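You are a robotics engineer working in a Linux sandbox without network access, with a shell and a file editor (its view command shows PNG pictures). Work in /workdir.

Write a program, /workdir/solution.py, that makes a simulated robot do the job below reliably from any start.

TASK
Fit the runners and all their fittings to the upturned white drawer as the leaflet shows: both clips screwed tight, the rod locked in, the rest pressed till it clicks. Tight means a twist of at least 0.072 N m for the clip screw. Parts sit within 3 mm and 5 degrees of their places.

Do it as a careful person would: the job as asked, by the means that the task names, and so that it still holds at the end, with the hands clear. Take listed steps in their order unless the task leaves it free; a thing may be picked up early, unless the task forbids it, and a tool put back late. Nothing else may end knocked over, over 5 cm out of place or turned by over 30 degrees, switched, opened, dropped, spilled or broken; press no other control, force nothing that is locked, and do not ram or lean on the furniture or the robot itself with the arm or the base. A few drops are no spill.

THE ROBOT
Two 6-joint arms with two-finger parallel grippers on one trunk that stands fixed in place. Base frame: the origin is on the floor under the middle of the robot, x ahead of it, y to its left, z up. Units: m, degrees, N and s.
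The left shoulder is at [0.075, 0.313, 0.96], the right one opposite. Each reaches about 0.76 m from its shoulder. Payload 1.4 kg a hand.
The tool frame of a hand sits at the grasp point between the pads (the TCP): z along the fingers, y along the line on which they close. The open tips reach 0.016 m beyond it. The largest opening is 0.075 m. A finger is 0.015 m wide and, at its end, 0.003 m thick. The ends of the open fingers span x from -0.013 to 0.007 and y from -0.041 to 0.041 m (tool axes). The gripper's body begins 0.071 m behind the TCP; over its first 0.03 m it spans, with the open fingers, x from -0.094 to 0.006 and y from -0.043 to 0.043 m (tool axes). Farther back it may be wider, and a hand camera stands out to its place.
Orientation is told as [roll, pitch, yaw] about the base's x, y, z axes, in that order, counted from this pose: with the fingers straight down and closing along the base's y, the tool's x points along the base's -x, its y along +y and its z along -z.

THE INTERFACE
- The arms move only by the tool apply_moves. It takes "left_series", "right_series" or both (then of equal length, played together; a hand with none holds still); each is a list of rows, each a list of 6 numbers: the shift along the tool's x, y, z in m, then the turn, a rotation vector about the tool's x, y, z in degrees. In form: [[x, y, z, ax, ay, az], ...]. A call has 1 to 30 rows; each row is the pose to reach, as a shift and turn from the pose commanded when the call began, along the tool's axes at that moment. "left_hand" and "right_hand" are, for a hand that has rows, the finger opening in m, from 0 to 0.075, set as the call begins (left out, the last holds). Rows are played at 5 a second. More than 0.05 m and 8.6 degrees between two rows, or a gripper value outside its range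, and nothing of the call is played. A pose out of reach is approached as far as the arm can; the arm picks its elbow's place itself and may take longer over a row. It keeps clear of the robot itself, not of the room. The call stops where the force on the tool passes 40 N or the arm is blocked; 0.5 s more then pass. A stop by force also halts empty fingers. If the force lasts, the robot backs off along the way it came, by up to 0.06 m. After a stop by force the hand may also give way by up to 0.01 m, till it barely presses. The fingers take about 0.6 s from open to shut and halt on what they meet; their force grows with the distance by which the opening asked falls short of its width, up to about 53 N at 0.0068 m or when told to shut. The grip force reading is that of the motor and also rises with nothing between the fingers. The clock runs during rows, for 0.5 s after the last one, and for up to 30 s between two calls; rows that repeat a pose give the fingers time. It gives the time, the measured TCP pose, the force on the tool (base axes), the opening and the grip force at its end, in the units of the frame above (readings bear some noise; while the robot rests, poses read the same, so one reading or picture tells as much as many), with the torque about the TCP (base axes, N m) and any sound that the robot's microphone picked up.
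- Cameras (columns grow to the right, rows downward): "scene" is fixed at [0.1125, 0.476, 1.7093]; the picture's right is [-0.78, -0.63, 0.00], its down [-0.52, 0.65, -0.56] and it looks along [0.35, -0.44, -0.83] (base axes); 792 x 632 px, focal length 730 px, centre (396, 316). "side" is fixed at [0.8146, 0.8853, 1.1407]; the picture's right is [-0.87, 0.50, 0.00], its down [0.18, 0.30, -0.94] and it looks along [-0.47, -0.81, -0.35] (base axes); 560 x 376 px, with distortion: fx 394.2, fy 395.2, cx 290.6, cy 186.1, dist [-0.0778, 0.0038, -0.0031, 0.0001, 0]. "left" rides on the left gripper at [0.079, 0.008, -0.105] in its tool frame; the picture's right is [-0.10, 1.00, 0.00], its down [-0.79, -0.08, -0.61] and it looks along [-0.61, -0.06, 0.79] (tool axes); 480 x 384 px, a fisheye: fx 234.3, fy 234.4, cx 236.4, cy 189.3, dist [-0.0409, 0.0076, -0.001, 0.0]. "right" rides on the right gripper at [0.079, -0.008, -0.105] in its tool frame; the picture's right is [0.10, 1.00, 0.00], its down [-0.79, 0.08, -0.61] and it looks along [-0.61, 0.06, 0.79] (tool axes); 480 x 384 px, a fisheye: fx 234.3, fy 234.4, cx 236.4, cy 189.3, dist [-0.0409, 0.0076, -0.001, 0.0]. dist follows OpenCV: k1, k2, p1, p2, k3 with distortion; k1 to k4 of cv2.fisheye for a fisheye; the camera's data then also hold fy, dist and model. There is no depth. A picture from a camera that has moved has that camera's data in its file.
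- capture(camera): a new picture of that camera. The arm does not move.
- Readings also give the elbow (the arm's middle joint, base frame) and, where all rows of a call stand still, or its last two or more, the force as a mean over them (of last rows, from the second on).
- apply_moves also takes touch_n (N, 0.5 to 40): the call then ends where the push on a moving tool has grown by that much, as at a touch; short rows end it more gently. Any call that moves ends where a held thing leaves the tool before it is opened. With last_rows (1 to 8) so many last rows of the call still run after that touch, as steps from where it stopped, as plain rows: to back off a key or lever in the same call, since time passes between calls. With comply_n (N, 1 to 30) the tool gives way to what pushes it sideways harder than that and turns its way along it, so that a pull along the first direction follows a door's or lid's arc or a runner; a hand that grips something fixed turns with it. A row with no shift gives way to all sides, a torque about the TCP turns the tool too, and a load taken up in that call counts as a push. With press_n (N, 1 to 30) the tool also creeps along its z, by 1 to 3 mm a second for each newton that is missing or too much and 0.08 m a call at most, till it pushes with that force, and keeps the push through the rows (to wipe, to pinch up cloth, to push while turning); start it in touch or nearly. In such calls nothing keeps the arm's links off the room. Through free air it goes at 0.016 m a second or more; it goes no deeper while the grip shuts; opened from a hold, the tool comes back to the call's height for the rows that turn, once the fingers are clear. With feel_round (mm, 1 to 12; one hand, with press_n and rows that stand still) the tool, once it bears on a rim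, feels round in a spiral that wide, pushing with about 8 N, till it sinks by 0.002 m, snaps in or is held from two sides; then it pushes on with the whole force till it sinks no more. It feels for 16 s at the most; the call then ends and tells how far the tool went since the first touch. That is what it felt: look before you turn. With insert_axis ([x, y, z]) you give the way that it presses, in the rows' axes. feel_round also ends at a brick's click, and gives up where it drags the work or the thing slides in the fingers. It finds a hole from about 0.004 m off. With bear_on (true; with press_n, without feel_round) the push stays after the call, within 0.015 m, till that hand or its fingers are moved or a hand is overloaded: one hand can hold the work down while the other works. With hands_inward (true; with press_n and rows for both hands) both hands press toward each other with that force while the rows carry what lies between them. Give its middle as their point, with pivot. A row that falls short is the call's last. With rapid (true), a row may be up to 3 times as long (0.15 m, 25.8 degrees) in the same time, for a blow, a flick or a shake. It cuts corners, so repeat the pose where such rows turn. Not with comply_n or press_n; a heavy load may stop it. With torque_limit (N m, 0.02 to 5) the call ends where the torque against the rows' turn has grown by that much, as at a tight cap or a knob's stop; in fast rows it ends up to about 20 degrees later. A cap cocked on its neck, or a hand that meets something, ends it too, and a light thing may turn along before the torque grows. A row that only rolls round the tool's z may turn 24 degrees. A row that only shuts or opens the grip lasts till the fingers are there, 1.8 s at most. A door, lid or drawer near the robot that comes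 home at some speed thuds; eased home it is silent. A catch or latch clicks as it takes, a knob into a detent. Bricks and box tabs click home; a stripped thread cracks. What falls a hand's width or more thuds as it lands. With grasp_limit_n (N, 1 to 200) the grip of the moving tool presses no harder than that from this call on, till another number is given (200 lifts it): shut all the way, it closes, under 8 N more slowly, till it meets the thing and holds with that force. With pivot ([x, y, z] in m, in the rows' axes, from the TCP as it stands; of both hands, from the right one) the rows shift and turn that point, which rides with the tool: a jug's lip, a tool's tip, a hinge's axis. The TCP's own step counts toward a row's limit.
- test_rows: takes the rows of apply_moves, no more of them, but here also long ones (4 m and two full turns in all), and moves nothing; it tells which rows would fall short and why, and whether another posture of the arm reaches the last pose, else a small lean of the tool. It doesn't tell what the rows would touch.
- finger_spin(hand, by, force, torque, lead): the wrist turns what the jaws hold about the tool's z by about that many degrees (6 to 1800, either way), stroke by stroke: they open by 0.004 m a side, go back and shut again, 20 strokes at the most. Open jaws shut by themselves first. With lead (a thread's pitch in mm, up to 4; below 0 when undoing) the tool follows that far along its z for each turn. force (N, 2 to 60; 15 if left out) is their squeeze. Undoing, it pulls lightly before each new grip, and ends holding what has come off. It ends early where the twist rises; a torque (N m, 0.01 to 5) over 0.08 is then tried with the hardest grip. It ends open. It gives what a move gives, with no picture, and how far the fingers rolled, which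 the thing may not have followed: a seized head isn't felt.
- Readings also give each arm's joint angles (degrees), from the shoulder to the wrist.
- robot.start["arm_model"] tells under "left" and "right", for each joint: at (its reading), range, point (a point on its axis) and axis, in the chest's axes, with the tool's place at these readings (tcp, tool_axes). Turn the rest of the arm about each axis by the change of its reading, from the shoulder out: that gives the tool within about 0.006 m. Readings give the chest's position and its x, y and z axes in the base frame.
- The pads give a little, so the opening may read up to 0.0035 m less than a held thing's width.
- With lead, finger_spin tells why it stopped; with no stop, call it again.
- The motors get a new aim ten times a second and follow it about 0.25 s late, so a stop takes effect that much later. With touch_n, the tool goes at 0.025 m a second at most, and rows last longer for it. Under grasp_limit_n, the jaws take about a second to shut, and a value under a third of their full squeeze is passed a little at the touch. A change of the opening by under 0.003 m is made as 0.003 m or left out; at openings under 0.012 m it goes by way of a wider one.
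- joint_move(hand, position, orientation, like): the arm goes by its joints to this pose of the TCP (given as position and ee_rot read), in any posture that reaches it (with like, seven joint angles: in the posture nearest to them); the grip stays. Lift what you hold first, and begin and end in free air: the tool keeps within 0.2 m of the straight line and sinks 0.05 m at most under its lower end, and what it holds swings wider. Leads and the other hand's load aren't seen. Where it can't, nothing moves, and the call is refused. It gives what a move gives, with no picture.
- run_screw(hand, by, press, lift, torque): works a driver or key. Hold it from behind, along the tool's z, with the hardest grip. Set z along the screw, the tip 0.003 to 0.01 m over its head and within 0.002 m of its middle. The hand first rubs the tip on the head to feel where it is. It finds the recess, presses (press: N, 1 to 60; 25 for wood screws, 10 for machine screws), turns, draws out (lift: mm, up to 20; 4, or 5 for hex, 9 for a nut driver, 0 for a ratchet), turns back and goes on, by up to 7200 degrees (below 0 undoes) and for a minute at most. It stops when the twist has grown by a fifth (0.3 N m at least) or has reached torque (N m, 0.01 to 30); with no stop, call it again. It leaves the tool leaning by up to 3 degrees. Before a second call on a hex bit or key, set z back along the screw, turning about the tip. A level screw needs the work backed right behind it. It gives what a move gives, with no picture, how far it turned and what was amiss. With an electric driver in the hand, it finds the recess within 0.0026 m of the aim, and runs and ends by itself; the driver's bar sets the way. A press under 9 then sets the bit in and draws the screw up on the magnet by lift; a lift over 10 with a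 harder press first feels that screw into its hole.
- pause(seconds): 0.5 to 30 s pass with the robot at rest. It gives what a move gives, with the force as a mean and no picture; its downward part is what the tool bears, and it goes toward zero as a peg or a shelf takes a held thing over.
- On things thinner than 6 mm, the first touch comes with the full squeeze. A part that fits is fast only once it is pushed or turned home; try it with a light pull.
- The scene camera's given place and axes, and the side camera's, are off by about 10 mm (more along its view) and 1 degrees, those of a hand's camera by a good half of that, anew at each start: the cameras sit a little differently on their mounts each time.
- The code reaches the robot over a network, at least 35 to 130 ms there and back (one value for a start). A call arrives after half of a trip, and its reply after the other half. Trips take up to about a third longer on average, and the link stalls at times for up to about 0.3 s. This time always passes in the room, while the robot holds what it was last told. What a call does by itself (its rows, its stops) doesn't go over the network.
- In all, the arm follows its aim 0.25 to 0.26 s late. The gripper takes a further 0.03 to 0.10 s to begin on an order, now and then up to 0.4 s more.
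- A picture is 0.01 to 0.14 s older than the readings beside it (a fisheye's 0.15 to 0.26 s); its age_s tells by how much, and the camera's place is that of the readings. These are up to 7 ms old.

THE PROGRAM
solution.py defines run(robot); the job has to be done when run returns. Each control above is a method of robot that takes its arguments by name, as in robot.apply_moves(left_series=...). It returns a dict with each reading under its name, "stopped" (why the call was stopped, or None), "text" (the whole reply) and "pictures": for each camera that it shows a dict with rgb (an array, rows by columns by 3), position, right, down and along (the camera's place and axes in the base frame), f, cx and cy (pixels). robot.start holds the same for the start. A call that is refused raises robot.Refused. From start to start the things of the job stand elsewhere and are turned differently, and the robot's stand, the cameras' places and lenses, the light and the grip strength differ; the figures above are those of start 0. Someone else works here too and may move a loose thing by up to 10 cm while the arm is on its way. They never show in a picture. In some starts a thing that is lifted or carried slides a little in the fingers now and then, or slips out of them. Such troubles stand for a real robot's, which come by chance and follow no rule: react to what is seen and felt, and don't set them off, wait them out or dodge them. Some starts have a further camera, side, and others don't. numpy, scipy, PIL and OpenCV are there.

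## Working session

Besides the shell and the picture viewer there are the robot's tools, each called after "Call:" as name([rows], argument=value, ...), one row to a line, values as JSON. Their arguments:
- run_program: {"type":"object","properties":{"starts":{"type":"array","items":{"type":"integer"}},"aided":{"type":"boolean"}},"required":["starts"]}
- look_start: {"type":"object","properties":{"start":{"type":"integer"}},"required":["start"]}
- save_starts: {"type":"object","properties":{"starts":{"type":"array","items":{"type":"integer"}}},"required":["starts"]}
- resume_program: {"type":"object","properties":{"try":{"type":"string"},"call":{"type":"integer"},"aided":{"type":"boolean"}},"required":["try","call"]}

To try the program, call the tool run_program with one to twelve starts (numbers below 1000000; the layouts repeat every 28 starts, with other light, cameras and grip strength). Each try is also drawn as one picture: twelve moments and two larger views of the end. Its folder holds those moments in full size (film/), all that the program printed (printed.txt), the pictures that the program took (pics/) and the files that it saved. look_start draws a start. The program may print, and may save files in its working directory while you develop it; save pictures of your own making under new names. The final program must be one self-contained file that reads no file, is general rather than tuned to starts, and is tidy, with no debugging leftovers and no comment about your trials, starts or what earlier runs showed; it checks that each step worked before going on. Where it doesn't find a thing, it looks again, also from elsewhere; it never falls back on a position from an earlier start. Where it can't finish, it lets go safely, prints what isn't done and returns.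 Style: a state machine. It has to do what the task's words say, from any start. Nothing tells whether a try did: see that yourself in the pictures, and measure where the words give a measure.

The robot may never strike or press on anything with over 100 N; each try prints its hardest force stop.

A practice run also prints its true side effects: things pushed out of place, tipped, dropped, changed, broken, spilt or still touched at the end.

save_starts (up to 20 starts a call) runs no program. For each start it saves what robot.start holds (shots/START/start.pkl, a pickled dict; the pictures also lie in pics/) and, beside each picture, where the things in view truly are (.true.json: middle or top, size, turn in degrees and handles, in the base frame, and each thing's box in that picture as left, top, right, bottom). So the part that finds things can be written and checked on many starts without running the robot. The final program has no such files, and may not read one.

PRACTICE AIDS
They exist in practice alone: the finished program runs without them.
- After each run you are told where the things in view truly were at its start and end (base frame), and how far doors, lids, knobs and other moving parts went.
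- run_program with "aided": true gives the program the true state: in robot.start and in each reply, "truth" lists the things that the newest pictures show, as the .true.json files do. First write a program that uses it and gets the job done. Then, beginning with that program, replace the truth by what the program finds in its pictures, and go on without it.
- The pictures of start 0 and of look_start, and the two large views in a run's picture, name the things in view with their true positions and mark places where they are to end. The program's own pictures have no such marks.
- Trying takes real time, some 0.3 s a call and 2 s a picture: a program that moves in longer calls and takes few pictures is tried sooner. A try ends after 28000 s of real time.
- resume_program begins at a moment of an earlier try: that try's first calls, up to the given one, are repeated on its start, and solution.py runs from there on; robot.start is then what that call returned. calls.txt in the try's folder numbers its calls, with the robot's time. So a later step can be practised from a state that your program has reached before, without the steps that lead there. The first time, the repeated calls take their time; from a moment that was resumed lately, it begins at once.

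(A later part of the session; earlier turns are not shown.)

```bash
cd /workdir; cat src/a_base.py | sed -n 95,222p; cat tools/lg.sh; cat tools/ed.py
```

```text
def rot_x(a):
    c, s = math.cos(a), math.sin(a)
    return np.array([[1, 0, 0], [0, c, -s], [0, s, c]])


def rot_y(a):
    c, s = math.cos(a), math.sin(a)
    return np.array([[c, 0, s], [0, 1, 0], [-s, 0, c]])


def rot_z(a):
    c, s = math.cos(a), math.sin(a)
    return np.array([[c, -s, 0], [s, c, 0], [0, 0, 1]])


def shoulder(hand):
    return vec(0.06, 0.3 * SIGN[hand], 0.96)


def chain(hand, q):
    """The tool's pose, and a point on each joint's axis with that axis."""
    Z = rot_z(q[0])
    along = lambda a: Z @ vec(math.sin(a), 0, math.cos(a))
    p1 = shoulder(hand) + 0.02 * Z[:, 0]
    p2 = p1 + UPPER * along(q[1])
    p3 = p2 + FORE * along(q[1] + q[2] - FORE_BEND)
    p4 = p3 + LINK * along(q[1] + q[2] + q[3])
    R4 = Z @ rot_y(q[1] + q[2] + q[3])
    R = R4 @ rot_x(q[4]) @ rot_z(q[5])
    points = np.array([shoulder(hand), p1, p2, p3, p4, p4])
    axes = np.array([EZ, Z[:, 1], Z[:, 1], Z[:, 1], R4[:, 0], R[:, 2]])
    return pose(R, p4 - R @ WRIST), points, axes


def forward(hand, q):
    return chain(hand, q)[0]


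def forward_many(hand, q):
    a = np.cumsum(q[:, 1:4], 1) - [0, FORE_BEND, 0]
    out, up = 0.02 + np.sin(a) @ [UPPER, FORE, LINK], np.cos(a) @ [UPPER, FORE, LINK]
    R = (Rotation.from_euler('ZYX', np.c_[q[:, 0], a[:, 2], q[:, 4]]) * Rotation.from_rotvec(q[:, 5:] * EZ)).as_matrix()
    return R, shoulder(hand) + np.c_[out * np.cos(q[:, 0]), out * np.sin(q[:, 0]), up] - R @ WRIST


def levers(q):
    """How far the hand's weight hangs out from each joint."""
    a = np.cumsum(q[:, 1:4], 1) - [0, FORE_BEND, 0]
    c, s = np.cos(q[:, 4]), np.sin(q[:, 4])
    x, y = 0.014 * np.cos(q[:, 5]), 0.014 * np.sin(q[:, 5])
    out = np.sin(a) * [UPPER, FORE, LINK]
    out[:, 2] += np.cos(a[:, 2]) * x + np.sin(a[:, 2]) * (y * s + 0.0663 * c)
    return np.c_[0 * x, np.cumsum(out[:, ::-1], 1)[:, ::-1], (0.0663 * s - y * c) * np.cos(a[:, 2]), 0 * x]


def balls_at(hand, R, p, q):
    """Centres of the balls that cover the camera, the hand's motor (two) and the wrist (three)."""
    on_hand = np.array([[87, 8.5 * SIGN[hand], -115], [-44, 0, -110], [-44, 0, -140]]) * MM @ R.transpose(0, 2, 1) + p[:, None]
    wrist = p + R @ WRIST
    across = np.cos(q[:, 5:]) * R[:, :, 0] - np.sin(q[:, 5:]) * R[:, :, 1]
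    knuckle = wrist - LINK * (np.sin(q[:, 4:5]) * np.cross(R[:, :, 2], across) + np.cos(q[:, 4:5]) * R[:, :, 2])
    return np.concatenate([on_hand, np.stack([wrist, wrist - 0.06 * across, knuckle], 1)], 1)


def trunk_room(hand, q, opening):
    """How far the arm stays outside the zone that the robot keeps free round its own trunk."""
    R, p = forward_many(hand, q)
    spread = HAND_CORNERS[:, 3:4] * (R[:, :, 1] * opening[:, None] / 2)[:, None]
    P = np.concatenate([balls_at(hand, R, p, q), HAND_CORNERS[:, :3] * MM @ R.transpose(0, 2, 1) + p[:, None] + spread], 1)
    bar = np.stack([P[..., 0] - 0.157, np.abs(P[..., 1]) - 0.43, np.abs(P[..., 2] - 0.824) - 0.031], -1)
    bar = np.linalg.norm(np.maximum(bar, 0), axis=-1) + np.minimum(bar.max(-1), 0)
    column = np.hypot(np.hypot(P[..., 0] - 0.06, np.abs(P[..., 1]) - 0.3), np.maximum(0.85 - P[..., 2], 0)) - 0.055
    return (np.minimum(bar, column) - np.r_[19, 36, 30, 41, 50, 56, HAND_CORNERS[:, 4]] * MM).min(1)


def room_of(hand, q, opening=WIDEST):
    """Degrees to the nearest joint limit, to the stretched elbow or, roughly, to the trunk."""
    room = np.minimum(np.degrees(np.minimum(q - LOW, HIGH - q).min(1)), (np.degrees(q[:, 2] - FORE_BEND) - LEAST_BEND) / 2)
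    ahead = np.sin(np.cumsum(q[:, 1:4], 1) - [0, FORE_BEND, 0]) @ [UPPER, FORE, LINK] * np.cos(q[:, 0])
    near = np.flatnonzero((room > -3) & (ahead < 0.3))
    if len(near):
        room[near] = np.minimum(room[near], trunk_room(hand, q[near], np.broadcast_to(opening, len(q))[near]) / (2.5 * MM))
    return room


def loaded(hand, q, points, force):
    """The commands under which the tool, held at these joint angles, pushes with a force at these points of its own."""
    def along(q):
        R, p = forward_many(hand, q)
        return (p + (R @ points[..., None])[..., 0]) @ force

    return q + np.array([along(q + 1e-4 * e) - along(q - 1e-4 * e) for e in np.eye(6)]).T / 2e-4 / SPRING


def jacobian(hand, q):
    T, points, axes = chain(hand, q)
    return np.vstack([np.cross(axes, T[:3, 3] - points).T, axes.T])


def solve_many(hand, R, p):
    """Elbow-up joint angles for many tool poses; one that is out of reach gets a stretched elbow."""
    w = p + R @ WRIST - shoulder(hand)
    q0 = np.arctan2(w[:, 1], w[:, 0])
    c, s = np.cos(q0)[:, None], np.sin(q0)[:, None]
    radial, side = c * R[:, 0] + s * R[:, 1], c * R[:, 1] - s * R[:, 0]
    q4 = -np.arcsin(np.clip(side[:, 2], -1, 1))
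    q5 = np.arctan2(side[:, 0], side[:, 1])
    total = np.arctan2(radial[:, 2], R[:, 2, 2]) % (2 * math.pi)
    r = np.hypot(w[:, 0], w[:, 1]) - 0.02 - LINK * np.sin(total)
    z = w[:, 2] - LINK * np.cos(total)
    bend = np.arccos(np.clip((r * r + z * z - UPPER ** 2 - FORE ** 2) / (2 * UPPER * FORE), -1, 1))
    q1 = np.arctan2(r, z) - np.arctan2(FORE * np.sin(bend), UPPER + FORE * np.cos(bend))
    return np.stack([q0, q1, bend + FORE_BEND, total - q1 - bend - FORE_BEND, q4, q5], 1)


def solve(hand, T):
    return solve_many(hand, T[None, :3, :3], T[None, :3, 3])[0]


def read_pose(hand, reply):
    return pose(from_rpy(reply[hand + '_ee_rot']), reply[hand + '_position'])


def rows_of(start, poses):
    back = inv(start)
    steps = [back @ T for T in poses]
    return [[float(v) for v in np.r_[S[:3, 3], np.degrees(log3(S[:3, :3]))]] for S in steps]

#!/bin/sh
# lg.sh run_start t0 t1 [extra exclusion]
awk -v a=$2 -v b=$3 '{t=$1; if ($1 ~ /^#/) {t=substr($2,3)} } t+0>=a && t+0<=b' /workdir/runs/$1/log.txt | grep -v " go [0-9]* 0$\|view \|cover${4:+\\|$4}" | sed 's/-0\.0/0/g; s/\.0\b//g' | cut -c1-170
def edit(f,*pairs):
    s=open('/workdir/src/'+f).read()
    for a,b in pairs:
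        if isinstance(a,tuple):
            i=s.index(a[0]);j=s.index(a[1],i) if a[1] else len(s);s=s[:i]+b+s[j:]
        else:
            assert s.count(a)==1,(f,a,s.count(a));s=s.replace(a,b)
    open('/workdir/src/'+f,'w').write(s)
```

```bash
cd /workdir; sh tools/lg.sh 033_start361 340 400; echo ------; sh tools/lg.sh 033_start406 870 915; echo -----; sh tools/lg.sh 033_start412 355 400; sed -n 60,94p src/a_base.py
```

```text
  346 dab [-1 -0.5 0] [-0.9 0.2 1.5 0.3 -0.6 0.1] TRUE([-77 84 100] -1 2)
   #170 t=349 apply_moves {'heard': 'snap'}
  349 push 17 [-0.1 1.9 -0.3 0.6 -0.7 0.1] [-1.2 1 15.1] (snap) TRUE([-77 84 99] -1 2)
  356 check 0.63 [-0.1 0.4 0.3 -0.6 0 0] (snap) TRUE([-77 84 99] -1 0)
  356 == right lever slot 0 #174 [-31 -285 23.3] tilt 0
  356 take R -0.1/0.1 w14 o28 lean10c cz0 tip [8.3 0 3.1] c [0 1 0] 
  362 hover 0.72 0.92 [-0.1 -0.1 -0.2 0 0 0.1] tilt 0/0 ERR[-0.1 -0.1 0.1]
  369 reach 1 [2.7 1.1 0.1] [-1.2 0 -0.8] [0.1 2.5 0.7 0.8 -0.1 0]
  371 shut 0.0131 0.014 52
  371 held 0.63 0.63 89 [-0.8 0 0.1 0 -0.5 -0.2] tilt 0/1 ERR[0.6 -0.2 -0.9]
  373 leave (True lean9c cz0 [-75 -58 97] tilt 0)
   #183 t=376 apply_moves {'stopped': 'stopped in row 6 (right hand): the held thing left the tool; the commanded pose is now the measured one', 'stopped in row 6 (right 
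  376 TROUBLE insert Trouble() (insert hover)
  382 anchor [-0.2 1.4 0 0 -0.2 0.3]
  384 anchor [0.8 -2 -1.1 0.1 0.2 -0.4]
  386 anchor [1.1 -0.3 0.3 -0.1 0 0.1]
  386 == right lever lost 2 #188 [-31.1 -285.1 23.1] tilt 0
  397 sighting ((right lever 0.76)) 0.13 tilt 29/27 ERR[0.2 0.2 -0.3]
  397 spot [2.5 -280.8 25] -1.1 right lever
  397 == right lever loose 3 #194 [0.2 -276.8 31.7] tilt 29
  397 take R 0.1/0.5 w14 o28 lean9f cz0 tip [8.9 0 5.4] c [0 1 0] 
------
  875 hover 0.79 0.75 [1.2 -0.4 0.1 0.4 -0.9 1.8] tilt 90/90 ERR[-0.7 -0.2 0]
  882 reach 2 [-2 -1.5 -1.6] [0.4 1.1 -1] [-0.1 1.3 2.1 1.3 -0.7 0.8]
  884 shut 0.0408 0.042 56.1
  884 held 0 0 0 [0 0 0 0 0 0] tilt 90/90 ERR[0.7 -0.1 0]
  887 leave (False lean30f cz0 [-90 297 25] tilt 0)
   #464 t=893 apply_moves {'stopped': 'stopped in row 25 (left hand): the held thing left the tool; the commanded pose is now the measured one', 'stopped in row 25 (left 
  893 TROUBLE lay Trouble() (lay hover)
  900 anchor [-1.6 -0.9 -2.4 -0.1 0.3 0.1]
  902 anchor [-0.1 -0.3 0.7 -0.1 0 0]
  904 anchor [-1.1 0 2 -0.1 0.1 0.2]
  904 == left lever lost 2 #469 [-33.3 18 92] tilt 90
  915 sighting ((left lever 0.8)) 0.15 tilt 28/27 ERR[-0.3 -1.2 0.4]
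  915 spot [-91.5 261.9 25] -1.1 left lever
  915 == left lever loose 3 #475 [-93.5 264.5 32.4] tilt 28
  915 take L 0.5/0.6 w14 o28 lean18f cz0 tip [1.7 0 3.1] c [0 1 0] 
-----
  358 held 0 0 0 [0 0 0 0 0 0] tilt 1/1 ERR[-0.6 0 -0.5]
  362 check 0.33 [-0.1 0 -0.4 0 0.1 0] () TRUE([-99 72 95] 61 0)
  362 == left screw set 1 #168 [-100 72 95] tilt 0
  362 == left lever loose 0 #168 [-39.4 448.6 6.9] tilt 91
  362 take L 0.7/10.4 w42 o56 lean11c cz0 tip [0 1.7 7] c [1 0 0] 
  368 hover 0.51 0.97 [0.5 -0.1 -0.8 -0.6 -0.7 0.6] tilt 92/90 ERR[0 0.4 -0.9]
  372 reach 0 [-1.1 0.4 -0.8] [-1.1 0.4 -0.8] [0.5 1.9 2 0.1 0 0.5]
  373 shut 0.041 0.042 49.8
  373 held 0.4 0.59 56 [5.7 -0.2 9.5 -0.5 51.2 0.5] tilt 40/90 ERR[-1.2 2 -7.1]
  376 leave (True lean29f cz0 [-75 58 97] tilt 0)
  380 held 0.26 0.78 107 [-8 0.1 -7.2 0.2 -48 -0.2] tilt 48/50 ERR[-1.1 -0.2 -4.3]
   #177 t=382 apply_moves {'stopped': 'stopped in row 4 (left hand): the force on the tool passed its limit at 40 N (the readings are from after the stop); the commanded 
  382 TROUBLE insert Trouble() (insert)
  386 anchor [0.2 -3.6 -1.7 -0.9 -0.7 0.5]
  388 anchor [0.4 -1 -0.2 -0.3 -0.2 0.1]
  391 anchor [0.1 -0.9 0 -0.2 -0.1 0]
  391 leave (False lean13c cz0 [-33 14.5 92] tilt 90)
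  394 held 0.63 0.63 114 [-0.2 0 -0.3 0.2 -1.2 -0.2] tilt 90/90 ERR[-0.2 -2.7 -3.1]
def apply(T, points):
    return np.asarray(points) @ T[:3, :3].T + T[:3, 3]


def shifted(T, d):
    return pose(T[:3, :3], T[:3, 3] + d)


def blend(A, B, s):
    R = A[:3, :3] @ exp3(s * log3(A[:3, :3].T @ B[:3, :3]))
    return pose(R, A[:3, 3] + s * (B[:3, 3] - A[:3, 3]))


def gap(A, B):
    return norm(A[:3, 3] - B[:3, 3]), angle(A[:3, :3].T @ B[:3, :3])


def from_rpy(rpy):
    return Rotation.from_euler('xyz', rpy, degrees=True).as_matrix() @ DOWN


# ---------------------------------------------------------------- arm kinematics

UPPER, FORE, LINK, FORE_BEND = 0.264, 0.25226, 0.074, math.radians(13.76)
WRIST = vec(-0.044, 0, -0.1663)
LOW = np.radians([-140, -88, 2, -88, -88, -118])
HIGH = np.radians([140, 118, 175, 88, 88, 118])
SPRING = vec(80, 80, 80, 10, 10, 10)
LEAST_BEND, WIDEST = 13, 0.075
HAND_CORNERS = np.array([[x, side * y, z, side * moves, margin] for side in (1, -1) for x, y, z, moves, margin in (
    (5, 2, 5, 1, 15), (7, 14, -34, 1, 18), (8, 24, -62, 1, 7), (-45, 18, -42, 1, 18), (-88, 24, -68, 1, 14),
    (0, 37, -83, 0, 5), (-84, 37, -83, 0, 35))])
SIGN = {'left': 1, 'right': -1}
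```

```bash
cd /workdir; cat src/f_scene.py; sed -n 1,157p src/d_models.py | cut -c1-220
```

```text
# ---------------------------------------------------------------- what is known of the scene

class Part:
    """One part: where it belongs, where it is (T) and in what state: slot, loose, lost, held, set (in its holes) or home."""

    def __init__(self, kind, hand):
        self.kind, self.hand, self.side = kind, hand, SIGN[hand]
        self.name = kind.name if kind.name == 'rod' else f'{hand} {kind.name}'
        self.long = kind.name in ('runner', 'rod')
        self.shape = Shape(mirrored(kind.solids(self.side), self.side), 3 if self.long else 1.5)
        flip = vec(1, self.side, 1) * MM
        self.slot = pose(None, kind.slot * flip)
        self.seat = pose(turn(EZ, 90) if kind.name == 'rod' else None, kind.seat * flip)
        self.T, self.state = self.slot, 'slot'
        self.axis = EX if kind.name == 'rod' else EZ if kind.folds == ROUND else None
        spins = [np.eye(3)] if self.axis is None else [turn(self.axis, a) for a in range(0, 360, 15)]
        self.twins = np.array([turn(EZ, a) @ R for a in (0, 180)[:max(kind.folds, 1)] for R in spins])
        self.hull = self.shape.V[ConvexHull(self.shape.V).vertices]
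        self.balance = np.average([s.V.mean(0) for s in self.shape.solids], 0, [ConvexHull(s.V).volume for s in self.shape.solids])
        self.rests, self.grips = self._rests(), None
        self.pegs = vec(0, 0, 0) if kind.name == 'rod' else self.shape.V[self.shape.V[:, 2] < -MM].mean(0) * vec(1, 1, 0)
        self.glints = kind.name == 'screw'
        self.hint = self.doubted = self.presumed = None
        self.failed, self.tries, self.hooked, self.turned, self.touched, self.spared = [], 0, 0, 0, False, 0

    def _rests(self):
        """The part's downward directions when it lies on a flat top, each with the tilt that it then survives."""
        V = self.hull
        if self.axis is not None:
            V = V[np.abs(V[:, 1]) < 0.01 * MM]
            V = np.vstack([V + 0.05 * EY, V - 0.05 * EY])
        hull, rests = ConvexHull(V), []
        for e in hull.equations:
            height = -(e[:3] @ self.balance + e[3])
            if any(between(e[:3], d) < 2 for down, _ in rests for d in self.twins @ down) or height > 0.04:
                continue
            flat = (V[np.abs(V @ e[:3] + e[3]) < 0.05 * MM] - self.balance) @ facing(e[:3]).T
            margin = math.degrees(math.atan2(-ConvexHull(flat[:, :2]).equations[:, 2].max(), height))
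            if margin > 2:
                rests.append((e[:3], margin))
        return rests

    def body(self, T=None):
        return Body(self.shape, self.T if T is None else T, self.name)

    def nearest(self, T, goal):
        """Of the poses that look the same as T, the one nearest to goal."""
        R = max(T[:3, :3] @ self.twins, key=lambda R: np.sum(R * goal[:3, :3]))
        if self.axis is not None:
            R = R @ exp3(self.axis * (log3(R.T @ goal[:3, :3]) @ self.axis))
        return pose(R, T[:3, 3])

    def apart(self, A, B):
        """How far the part's farthest point moves from one pose to the other."""
        return float(np.linalg.norm(apply(self.nearest(A, B), self.hull) - apply(B, self.hull), axis=1).max())


def facing(down):
    """The least turn that makes this direction point down."""
    axis = np.cross(down, -EZ)
    return turn(axis if norm(axis) > 1e-6 else EY, between(down, -EZ))


def foot_at(feet, y):
    """How far behind the board's first place the leaflets stand on the table; feet holds a line for each side."""
    left, right = (middle + slope * (y - 0.26 * SIGN[hand]) for hand, (middle, slope) in feet.items())
    return np.where(y > -0.005, left, right)


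class Scene:
    def __init__(self):
        self.table = Body(Shape(table_solids(), 20), np.eye(4), 'table')
        self.board = Body(Shape(board_solids(), 4), np.eye(4), 'board')
        self.driver = Body(Shape(driver_solids(), 10), np.eye(4), 'driver')
        self.drawer = Body(Shape(drawer_solids(), 3), np.eye(4), 'drawer')
        self.parts = [Part(kind, hand) for kind in KINDS.values() for hand in SIGN if (kind.name, hand) != ('rod', 'right')]
        self.feet = {hand: (0.22, 0.0) for hand in SIGN}
        self.ground = ground_heights(self.table.T, self.feet)

    def follow(self, M):
        """Takes in that the board has slid by M, and with it the frame in which all is told."""
        self.table = self.table.moved(inv(M))
        self.ground = ground_heights(self.table.T, self.feet)
        for part in self.parts:
            if part.hint is not None and part.hint[2] < BOARD_TOP * MM:
                x, y, z = apply(inv(M), part.hint)
                part.hint = vec(math.copysign(max(abs(x), 0.187), x) if abs(y) < 0.43 else x, y, z)

    def displaced(self, hand):
        """How much farther from the robot this hand's end of the board is than it was at first."""
        return apply(inv(self.table.T), HANDLE_Y * SIGN[hand] * EY)[0]

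    def in_range(self, points):
        """Whether points lie where nothing but the table and the job's things is to be seen."""
        x, y, z = apply(inv(self.table.T), points).T
        behind = foot_at(self.feet, y) - 0.005 + 0.2 * (np.abs(y) > 0.56)
        on_board = (z > 0.01) & (np.abs(points[:, :2]) < (0.176, 0.431)).all(1)
        return on_board | (z > -0.001) & (x > -0.1945) & (x < behind) & (y > -0.6) & (y < 0.58)

    def part(self, kind, hand):
        return next(p for p in self.parts if p.kind.name == kind and p.hand == hand)

    def bodies(self, *states, without=None):
        return [p.body() for p in self.parts if p.state in states and p is not without]

    def landmarks(self, without=None):
        return [self.board, self.drawer] + self.bodies('slot', 'home', without=without)

    def surroundings(self, without=None):
        return [self.table, self.driver] + self.bodies('loose', 'set', without=without)

    def locate(self, view, covariance, without=None, start=None):
        """Corrects a view's pose by the board and what is fixed on it; covariance is about the camera's place."""
        moving, fixed, eye = self.landmarks(without), self.surroundings(without), view.T[:3, 3]
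        prior = np.linalg.inv(covariance)

        def merit(fit):
            x = offset_of(fit.M, eye)
            return fit.score - min(0.012 * x @ prior @ x, 0.15 if fit.count > 300 else 1.0)

        spread = view.focal[0] * (math.sqrt(np.trace(covariance[3:, 3:])) + math.sqrt(np.trace(covariance[:3, :3])) / 0.2)
        fits = [Fit([view], moving, fixed, eye, prior, start, (5, 3.5, 2.5, 1.5))]
        if merit(fits[0]) < 0.55 or spread > 10 and start is None:
            for start in best_swings(view, moving, fixed, min(max(2 * spread, 10), 36), (-4, -2, 0, 2, 4) if spread > 12 else (0,), 3):
                fits.append(Fit([view], moving, fixed, eye, prior, start, (10, 8, 6, 4, 2.5, 1.5)))
                if merit(fits[-1]) > 0.6:
                    break
        best = max(fits, key=merit)
        return best, merit(best)


def about(covariance, old, new):
    """The covariance of a shift and turn about one point, told about another."""
    A = np.eye(6)
    A[:3, 3:] = np.cross(np.eye(3), new - old).T
    return A @ covariance @ A.T


def look(arm, scene, without=None, load=None):
    """A picture from the hand whose pose is found from the scene; the arm learns from it. load is a body in the tool frame."""
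    view, tool = arm.view(), arm.pose()
    fingers = view.own
    view.own = fingers + ([] if load is None else [load.moved(inv(arm.mount))])
    eye = view.T[:3, 3]
    doubt = 4 * about(arm.calibration.doubt(arm.q), tool[:3, 3], eye)
    start = search_board(view, scene, np.eye(4), 0.09, 8)[1] if arm.calibration.last is None else None
    fit, view.score = scene.locate(view, doubt, without, start)
    if view.score > 0.4 and fit.count > 60:
        view.T = inv(fit.M) @ view.T
        tool = view.T @ inv(arm.mount)
        arm.calibration.learn(arm.q, arm.lag(), tool, *(about(C, eye, tool[:3, 3]) for C in (doubt, fit.covariance)))
    view.tool, view.own = tool, fingers
    return view


def search_board(view, scene, middle, reach, swing):
    """The score and the pose of the board that fits the view best, within this reach and swing of a pose."""
    bodies = [scene.board, scene.drawer]
    edges = Edges(view, [b.moved(middle) for b in bodies], [scene.table.moved(middle)] + view.riders(), 150)
    if len(edges) < 20:
        return 0.0, middle
    steps = np.linspace(-reach, reach, 41 if reach < 0.1 else 61)
    shifts = np.array([[x, y, 0] for x in steps for y in steps])
    places, totals = [], []
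    for yaw in np.linspace(-swing, swing, 2 * round(swing / 3) + 1):
        M = nudge(np.r_[0, 0, 0, 0, 0, math.radians(yaw)], middle[:3, 3])
        P, _, normal = edges.place(M)
        pixels = view.project((P[:, None] + shifts).reshape(-1, 3))
        pure = edges.response(pixels.reshape(len(P), -1, 2), normal, 2.5)[1] * view.inside(pixels).reshape(len(P), -1)
        totals.append(edges.weight @ (pure ** 2 / (pure ** 2 + 2.0 ** 2)))
        places += [shifted(M @ middle, shift) for shift in shifts]
    found = []
    for i in np.argsort(-np.concatenate(totals))[:200]:
        if len(found) < 4 and all(gap(places[i], T)[0] > 0.1 * reach + 0.005 for _, T, _ in found):
            fit = Fit([view], [b.moved(places[i]) for b in bodies], [], places[i][:3, 3], stiffness(0.02, 2),
                      None, (14, 10, 8, 6, 4, 2.5, 1.5))
            found.append((fit.score * (fit.count > 150), places[i], fit.M @ places[i]))
    return max(found, key=lambda f: f[0])[::2]


def find_board(pictures, scene):
    """The board's pose in the base frame from the first picture that shows it, or None."""
    for camera in ('scene', 'side', 'left', 'right'):
        if camera in pictures:
            view = View(pictures[camera])
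            score, T = search_board(view, scene, pose(None, (0.45, 0, TABLE_HEIGHT)), 0.24, 18)
            if score > 0.35:
                eye = view.T[:3, 3]
                ray = T[:3, 3] - eye
                return pose(turn(EZ, math.degrees(math.atan2(T[1, 0], T[0, 0]))), eye + ray * (TABLE_HEIGHT - eye[2]) / ray[2])
    return None

# ---------------------------------------------------------------- the job's things, in mm
# The board frame has its origin on the table under the middle of the board, with x away from the robot.
# A part's frame has its origin on the face that bears when the part is home, with z up and x as the board's.

TABLE_HEIGHT = 0.72
BOARD_TOP, FLOOR_TOP = 18, 85
HANDLE_Y = 395 * MM
CLIP_AT, RUNNER_AT = vec(-88, 72, FLOOR_TOP), vec(5, 114, FLOOR_TOP)
CLIP_TOP, RUNNER_TOP = CLIP_AT + vec(0, 0, 12), RUNNER_AT + vec(0, 0, 22)
CLIP_PEGS, RUNNER_PEGS = [(-4, -17), (-18, 18)], [(-85, 4), (75, 4)]


def clip_solids(side):
    return [box('black', -11, 26, -26, 26, 0, 12), box('black', -26, -11, -9, 26, 0, 12),
            round_hole('deep', -12, 0, 2.4, 12), round_hole('deep', 12, 12, 3.1, 12),
            slot_hole('deep', 14, -14, 14.8, 5.7, 12)] + [peg('black', x, y, 2.8, -6, 0, sides=12) for x, y in CLIP_PEGS]


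def screw_solids(side):
    return [lathe('steel', 0, 0, [(4.5, 0), (4.5, 3), (3.6, 4)], sides=16), peg('steel', 0, 0, 2, -18, 0, sides=12)]


def wheel_solids(side):
    return [peg('grey', 0, 0, 10.8, 0, 9.8), peg('grey', 0, 0, 2.8, -7, 0, sides=12)]


def lever_solids(side):
    return [soft_box('red', -21, 21, -7, 7, 0, 9.7, 1.2), soft_box('red', 13, 21, -7, 7, 6, 17.6, 1.2),
            box('red', -6, 8, -2.5, 2.5, -7, 0)]


def runner_solids(side):
    holes = [round_hole('deep', -100, 0, 3.2, 21.8), slot_hole('deep', 0, 0, 30.8, 5.8, 21.8),
             slot_hole('deep', 94, 0, 14.6, 5.8, 21.8)]
    lugs = [box('steel', x - 15, x + 15, 11, 13, 21.8, 37.5) for x in (-59, 59)]
    return [box('steel', -117, 117, -13, 13, 0, 21.8)] + holes + lugs \
        + [peg('steel', x, y, 2.8, -6, 0, sides=12) for x, y in RUNNER_PEGS]


def damper_solids(side):
    return [soft_box('blue', -26, 26, -8, 8, 0, 15.7, 1.5), box('blue', -21, 9, -2.5, 2.5, -6, 0),
            peg('steel', 0, 8, 1.7, -42, -26, 0, 10), box('ivory', -47, -42, -4.8, 4.8, 2.5, 13.5)]


def buffer_solids(side):
    return [lathe('black', 0, 0, [(7.8, 0), (7.8, 11), (7, 13), (5, 14)]), peg('black', 0, 0, 2.8, -7, 0, sides=12)]


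def bearing_solids(side):
    paint = 'ivory' if side > 0 else 'black'
    return [box(paint, -13.8, -4.6, -10.8, 10.8, 0, 21.6), box(paint, 4.6, 13.8, -10.8, 10.8, 0, 21.6),
            box(paint, -4.6, 4.6, -10.8, 10.8, 0, 7.5), box(paint, -7, 7, -2.5, 2.5, -6, 0)]


def rod_solids(side):
    return [peg('steel', 0, 0, 4.1, -124, 124, 0, 12)] + [peg('grey', 0, 0, 9.6, x - 4, x + 4, 0, 16) for x in (-97, 97)]


def lock_solids(side):
    return [soft_box('orange', -14, 14, -11, 11, 0, 8.6, 1), box('orange', -4, 4, -10, 10, -5, 0)]


class Kind:
    """A kind of part, as it lies on the left side: its places, how deep it goes in, how many of its turns look the same,
    how high it is let go, its weight and the push that it takes."""

    def __init__(self, name, solids, slot, seat, depth, folds, stands=0, weight=0.0, push=24):
        self.name, self.solids, self.slot, self.seat, self.weight, self.push = name, solids, slot, seat, weight, push
        self.depth, self.folds, self.stands = depth * MM, folds, stands * MM


ROUND = 0
KINDS = {k.name: k for k in (
    Kind('clip', clip_solids, vec(-115, 285, BOARD_TOP), CLIP_AT, 6, 1, push=10),
    Kind('screw', screw_solids, vec(-135, 345, BOARD_TOP + 8), CLIP_TOP + vec(-12, 0, 0), 18, ROUND, 5, push=3),
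    Kind('wheel', wheel_solids, vec(-80, 345, BOARD_TOP), CLIP_TOP + vec(12, 12, 0), 7, ROUND),
    Kind('lever', lever_solids, vec(-31, 285, BOARD_TOP), CLIP_TOP + vec(13, -14, 0), 7, 1),
    Kind('runner', runner_solids, vec(0, 212, BOARD_TOP), RUNNER_AT, 6, 1, weight=1.3, push=28),
    Kind('damper', damper_solids, vec(76, 275, BOARD_TOP), RUNNER_TOP + vec(6, 0, 0), 6, 1),
    Kind('buffer', buffer_solids, vec(-25, 345, BOARD_TOP), RUNNER_TOP + vec(-100, 0, 0), 7, ROUND),
    Kind('bearing', bearing_solids, vec(40, 330, BOARD_TOP), RUNNER_TOP + vec(94, 0, 0), 6, 2),
    Kind('rod', rod_solids, vec(0, 395, 36), RUNNER_TOP * vec(1, 0, 1) + vec(94, 0, 12), 14, 2, weight=0.8, push=6),
    Kind('lock', lock_solids, vec(105, 330, BOARD_TOP), RUNNER_TOP + vec(94, 0, 22), 5, 2))}


def both_sides(solids):
    return solids + mirrored(solids, -1)


def table_solids():
    return [box('table', -195.5, 520, -605, 590, -30, 0)]


def board_solids():
    top = BOARD_TOP
    stops = [box('block', 96, 137.5, 140.5, 152.5, top, 29.5), box('block', -132, -102, 155.7, 167.7, top, 29.5),
             box('block', -145.5, -133.7, 130, 167.7, top, 29.5)]
    slots = [slot_hole('pit', 105, 330, 8.6, 20, top), slot_hole('pit', -30, 285, 14.8, 5.8, top),
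             slot_hole('pit', 70, 275, 30.8, 5.8, top), slot_hole('pit', 40, 330, 14.8, 5.8, top),
             round_hole('pit', -80, 345, 3.1, top), round_hole('pit', -25, 345, 3.1, top), round_hole('pit', -135, 345, 2.3, top)]
    slots += [round_hole('pit', x - 115, y + 285, 3.1, top) for x, y in CLIP_PEGS]
    slots += [round_hole('pit', x, y + 212, 3.1, top) for x, y in RUNNER_PEGS]
    cradle = [box('block', x - 5, x + 5, 395 + a, 395 + b, top, 37.5) for x in (-60, 60) for a, b in ((4.6, 10), (-10, -4.6))]
    return [box('board', -175, 175, -430, 430, 0, top)] + both_sides(stops + slots) + cradle


def driver_solids():
    y, z = -395, 33
    rails = [box('block', -105, 100, y + a, y + a + 5, BOARD_TOP, 25) for a in (-23, 18)]
    return rails + [peg('yellow', y, z, 15, -108, -92, 0, 12), lathe('black', y, z, [(17, -92), (17, -55), (13, -25)], 0, 12),
                    peg('yellow', y, z, 13, -25, -2, 0, 12), peg('steel', y, z, 3, -2, 100, 0, 8)]


def drawer_solids():
    holes = [round_hole('bore', *(CLIP_AT[:2] + at), 3.1, FLOOR_TOP) for at in CLIP_PEGS]
    holes += [round_hole('bore', *(RUNNER_AT[:2] + at), 3.1, FLOOR_TOP) for at in RUNNER_PEGS]
    half = [box('white', -115, 125, 127.8, 140, BOARD_TOP, 98), round_hole('bore', -100, 72, 2.3, FLOOR_TOP)] + holes
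    return [box('white', -115, 125, -127.8, 127.8, BOARD_TOP, FLOOR_TOP), box('white', 112.6, 125, -96.2, 96.2, FLOOR_TOP, 98),
            box('walnut', -132.8, -114.9, -154.8, 154.8, BOARD_TOP, 110)] + both_sides(half)


# ---------------------------------------------------------------- the gripper, in mm and in its tool frame

FINGER = [(9.6, 6.8, -3.9, 0, 0, 2.5, 3.4), (8.2, 6.5, -5.4, 0, 0, 3.1, 3.8), (-4.3, 6.7, -16.5, 0.6, 0, 5.2, 5.7),
          (-17.3, 6.9, -28.9, 1.5, 0.9, 7.5, 8.2), (-33.7, 7.1, -43.1, 2.7, 1.8, 14.1, 14.9),
          (-46.7, 7, -58, 3.4, 3.4, 19.7, 20.6), (-55.9, 7.6, -80.4, 5.6, 4.9, 22.8, 24.5), (-67.6, 8.2, -92, 7.5, 6, 24.6, 24.6)]
LONG_FINGER = FINGER[:-1] + [(-74.4, 4, -73, 7.5, 8.9, 25.4, 22.3)]
TIP = 10.9 * MM


def finger_solids(profile, x0, x1):
    """A finger whose pad lies in the plane y = 0, and its slide."""
    rings = [[[near, a, z], [far, b, z], [near, c, z], [far, d, z]] for z, near, far, a, b, c, d in profile]
    return [('hand', np.array(upper + lower, float)) for upper, lower in zip(rings, rings[1:])] + [box('hand', x0, x1, -35, 20, -77, -69.5)]


def palm_solids():
    return [box('hand', -84, 0, -36.9, 36.9, -91.3, -75.9), peg('hand', -44, 0, 28.8, -165, -91.5, sides=12)]


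class Gripper:
    """The bodies of a hand and the place where its camera is meant to sit."""

    def __init__(self, hand):
        self.side = side = SIGN[hand]
        self.fingers = [Shape(mirrored(finger_solids(LONG_FINGER, -33.4, 7.7), side), 2),
                        Shape(mirrored(finger_solids(FINGER, -93.7, -46.3), -side), 2)]
        self.palm = Shape(palm_solids(), 3)
        along = unit(vec(-0.6085, -0.06 * side, 0.7914))
        right = unit(np.cross(along, EZ))
        self.camera = pose(np.c_[right, np.cross(along, right), along], (0.0798, 0.0078 * side, -0.11))

    def bodies(self, opening, T=np.eye(4)):
        half = self.side * opening / 2
        return [Body(self.fingers[0], T @ pose(None, (0, half, 0))), Body(self.fingers[1], T @ pose(None, (0, -half, 0))),
                Body(self.palm, T)]
```

```bash
cd /workdir; sh tools/lg.sh 033_start405 2440 2560 | head -60; echo; sh tools/lg.sh 033_start345 350 620 | head -90
```

```text
 2440 held 0.64 0.64 78 [-0.1 -0.1 0 0.1 -0.4 -0.1] tilt 1
 2448 dab [0 0 0] [-0.1 -0.7 0.8 0.2 -0.1 0] 
   #1146 t=2451 apply_moves {'heard': 'snap'}
 2451 push 17 [-1.1 -0.4 -2.8 -0.5 0.2 0] [-5 -0.2 13.5] (snap) 
 2458 check 0.83 [0 -0.1 -1.2 -0.2 0.5 0.1] (snap) 
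 2458 == left lock loose 4 #1150 [318.7 305.8 6.9] tilt 1
 2458 take L 1.8/5.8 w22 o36 lean50c cz0 tip [-0.7 0 5.9] c [0 1 0] 
 2466 hover 0.62 0.56 [1.9 -0.2 2.6 0.6 1.3 -1.9] tilt 1/0 ERR[1.4 2.6 2.5]
 2489 reach 6 [-19.7 4.6 -8.2] [-14.5 4.8 -8.8] [1 -1.3 1.2 4.1 0.2 1.4]
 2493 anchor [11.6 3.2 18 0.4 -4 -0.7]
 2496 anchor [4.4 0.4 17.6 -0.3 -0.8 -0.1]
 2498 anchor [5.8 0.5 16 -1.3 -1.9 0.3]
 2501 anchor [4.8 1.1 15.2 -1.2 -1.3 -0.3]
 2503 anchor [3.7 0.2 15 -1.3 -0.5 0.3]
 2506 anchor [5 0.2 13.7 -1 -1.1 0]
 2508 anchor [4.6 0.5 13.2 -0.9 -1.1 0]
 2510 anchor [4.6 0.5 12.2 -0.8 -1.8 -0.1]
 2510 TROUBLE grasp Trouble() (grasp rise)
 2517 anchor [-1.2 -0.7 -14.7 1 0.6 -0.3]
 2519 anchor [-0.7 -0.9 -13.8 1.5 0.7 0.2]
 2521 anchor [-0.7 -0.6 -13.4 1.6 0 0]
 2523 anchor [-1.4 -0.8 -13.5 1.4 0.6 0]
 2525 anchor [-1.7 -0.4 -11.6 0.8 0.6 0]
 2527 anchor [-6.6 -0.6 -10.1 0.3 2.5 0.3]
 2529 anchor [-7.5 0.2 -9.9 -0.4 2.3 -0.1]
 2531 anchor [-6.9 -0.1 -9.7 -0.2 1.8 0.2]
 2537 anchor [-3.1 1 -1.6 0.8 0.9 0.2]
 2539 anchor [-0.9 0.9 -1 0.2 1.3 1]
 2541 anchor [0.1 1.5 -1.4 -0.2 -0.3 0.3]
 2541 == left lock loose 7 #1188 [320.7 305.6 9.5] tilt 1
 2541 take L 2.1/6.3 w28 o42 lean50c cz0 tip [0 13.6 5.9] c [-1 0 0] 
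 2541 hook 14 lean45f cz0.7 [54.6 8.7 -4.4]

  356 hover 0.26 0.99 [-0.2 0 0.2 0.8 0.1 -0.4] tilt 39/38 ERR[0.1 0.4 0.1]
  365 reach 3 [-3.3 -1 -0.8] [-1.2 -0.5 -0.5] [0.2 0.9 2.7 -0.1 0 0.2]
  367 shut 0.0201 0.02169 50.9
  367 held 0.24 0.24 48 [0 0 0 0 0.2 0] tilt 39/38 ERR[0.3 0.2 0.2]
  369 leave (False lean21f cz0 [-102.6 341.5 25.1] tilt 41)
  376 held 0.75 0.75 48 [0.1 0 -0.1 0 0.9 0] tilt 43/41 ERR[-0.7 -0.7 -0.3]
  387 laid [-103.4 341 26.3] TRUE([-103 342 26] 37 38)
  392 sighting ((left wheel 0.69)) 0.07 tilt 40/38 ERR[-0.4 -0.4 -0.2]
  392 == left lever loose 2 #186 [195.8 256.5 9] tilt 167
  392 take L 4.9/17.1 w14 o23 lean27c cz0 tip [3.4 0 7.2] c [0 1 0] 
  392 == right wheel lost 0 #186 [-80 -345 19.4] tilt 0
  423 sighting ((right wheel 0.3) (right buffer 0.11)) 0 tilt 41/59 ERR[4.6 -3.6 -3]
  429 sighting ((right wheel 0.29) (right buffer 0.1)) 0 tilt 41/59 ERR[3.4 -4.9 -3.5]
  429 spot [-62.9 -444.3 7] -0.4 None
  429 go 4 3074
  442 sighting ((right wheel 0.04)) 0 tilt 90
  442 spot [367 -567.4 7] 3.5 None
   #222 t=466 apply_moves {'right hand out of reach, approached as far as the arm can': "row 16 (row 16: the arm would meet the robot's body; short by 0.007 m and 0 degre
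  466 TROUBLE find Trouble() (find tour look_at)
  474 anchor [-0.1 1.1 0.6 0.2 0.1 0.1]
  476 anchor [-0.4 0 -1.9 -0.4 0.3 0]
  478 anchor [-0.1 -0.3 -0.7 -0.1 0 0.1]
  478 == left lever loose 2 #228 [195.8 256.5 9] tilt 167
  478 take L 4.9/17.1 w14 o23 lean27c cz0 tip [3.4 0 7.2] c [0 1 0] 
  478 == right wheel lost 2 #228 [-80 -345 19.4] tilt 0
  507 sighting ((right wheel 0.29) (right buffer 0.13)) 0 tilt 41/59 ERR[7.4 -4.3 -2.6]
  512 sighting ((right wheel 0.29) (right buffer 0.12)) 0 tilt 41/59 ERR[5.8 -3.9 -2.9]
  512 spot [-66.7 -442.9 7] -2.8 None
  524 sighting ((right wheel 0.24) (right buffer 0.21)) 0.01 tilt 42/59 ERR[15.8 -7.3 -0.8]
  524 spot [-50.3 -444.9 7] -2.7 None
  557 sighting ((right wheel 0.3) (right buffer 0.23)) 0.01 tilt 41/59 ERR[10.9 -8.1 -0.8]
  562 sighting ((right wheel 0.31) (right buffer 0.22)) 0.02 tilt 41/59 ERR[7 -1.6 1.4]
  562 spot [-76.5 -450.8 7] -3.4 None
  567 sighting ((right buffer 0.3) (right wheel 0.18)) 0.01 tilt 90/91 ERR[-7.1 0.3 -2.5]
  572 sighting ((right buffer 0.23) (right wheel 0.19)) 0.01 tilt 90/91 ERR[-7.7 -1.5 0.1]
  572 spot [-55.3 -448.8 7] -2.8 None
  580 sighting ((right wheel 0.36) (right buffer 0.01)) 0.06 tilt 41/59 ERR[4.8 -0.9 1]
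  584 sighting ((right wheel 0.27) (right buffer 0.1)) 0.01 tilt 41/59 ERR[6.8 -5.9 -1.8]
  584 spot [-67.4 -441.1 7] -2.4 None
  593 sighting ((right wheel 0) (right buffer 0)) 0 False
  593 spot [-107 -55.4 92] 0 None
```

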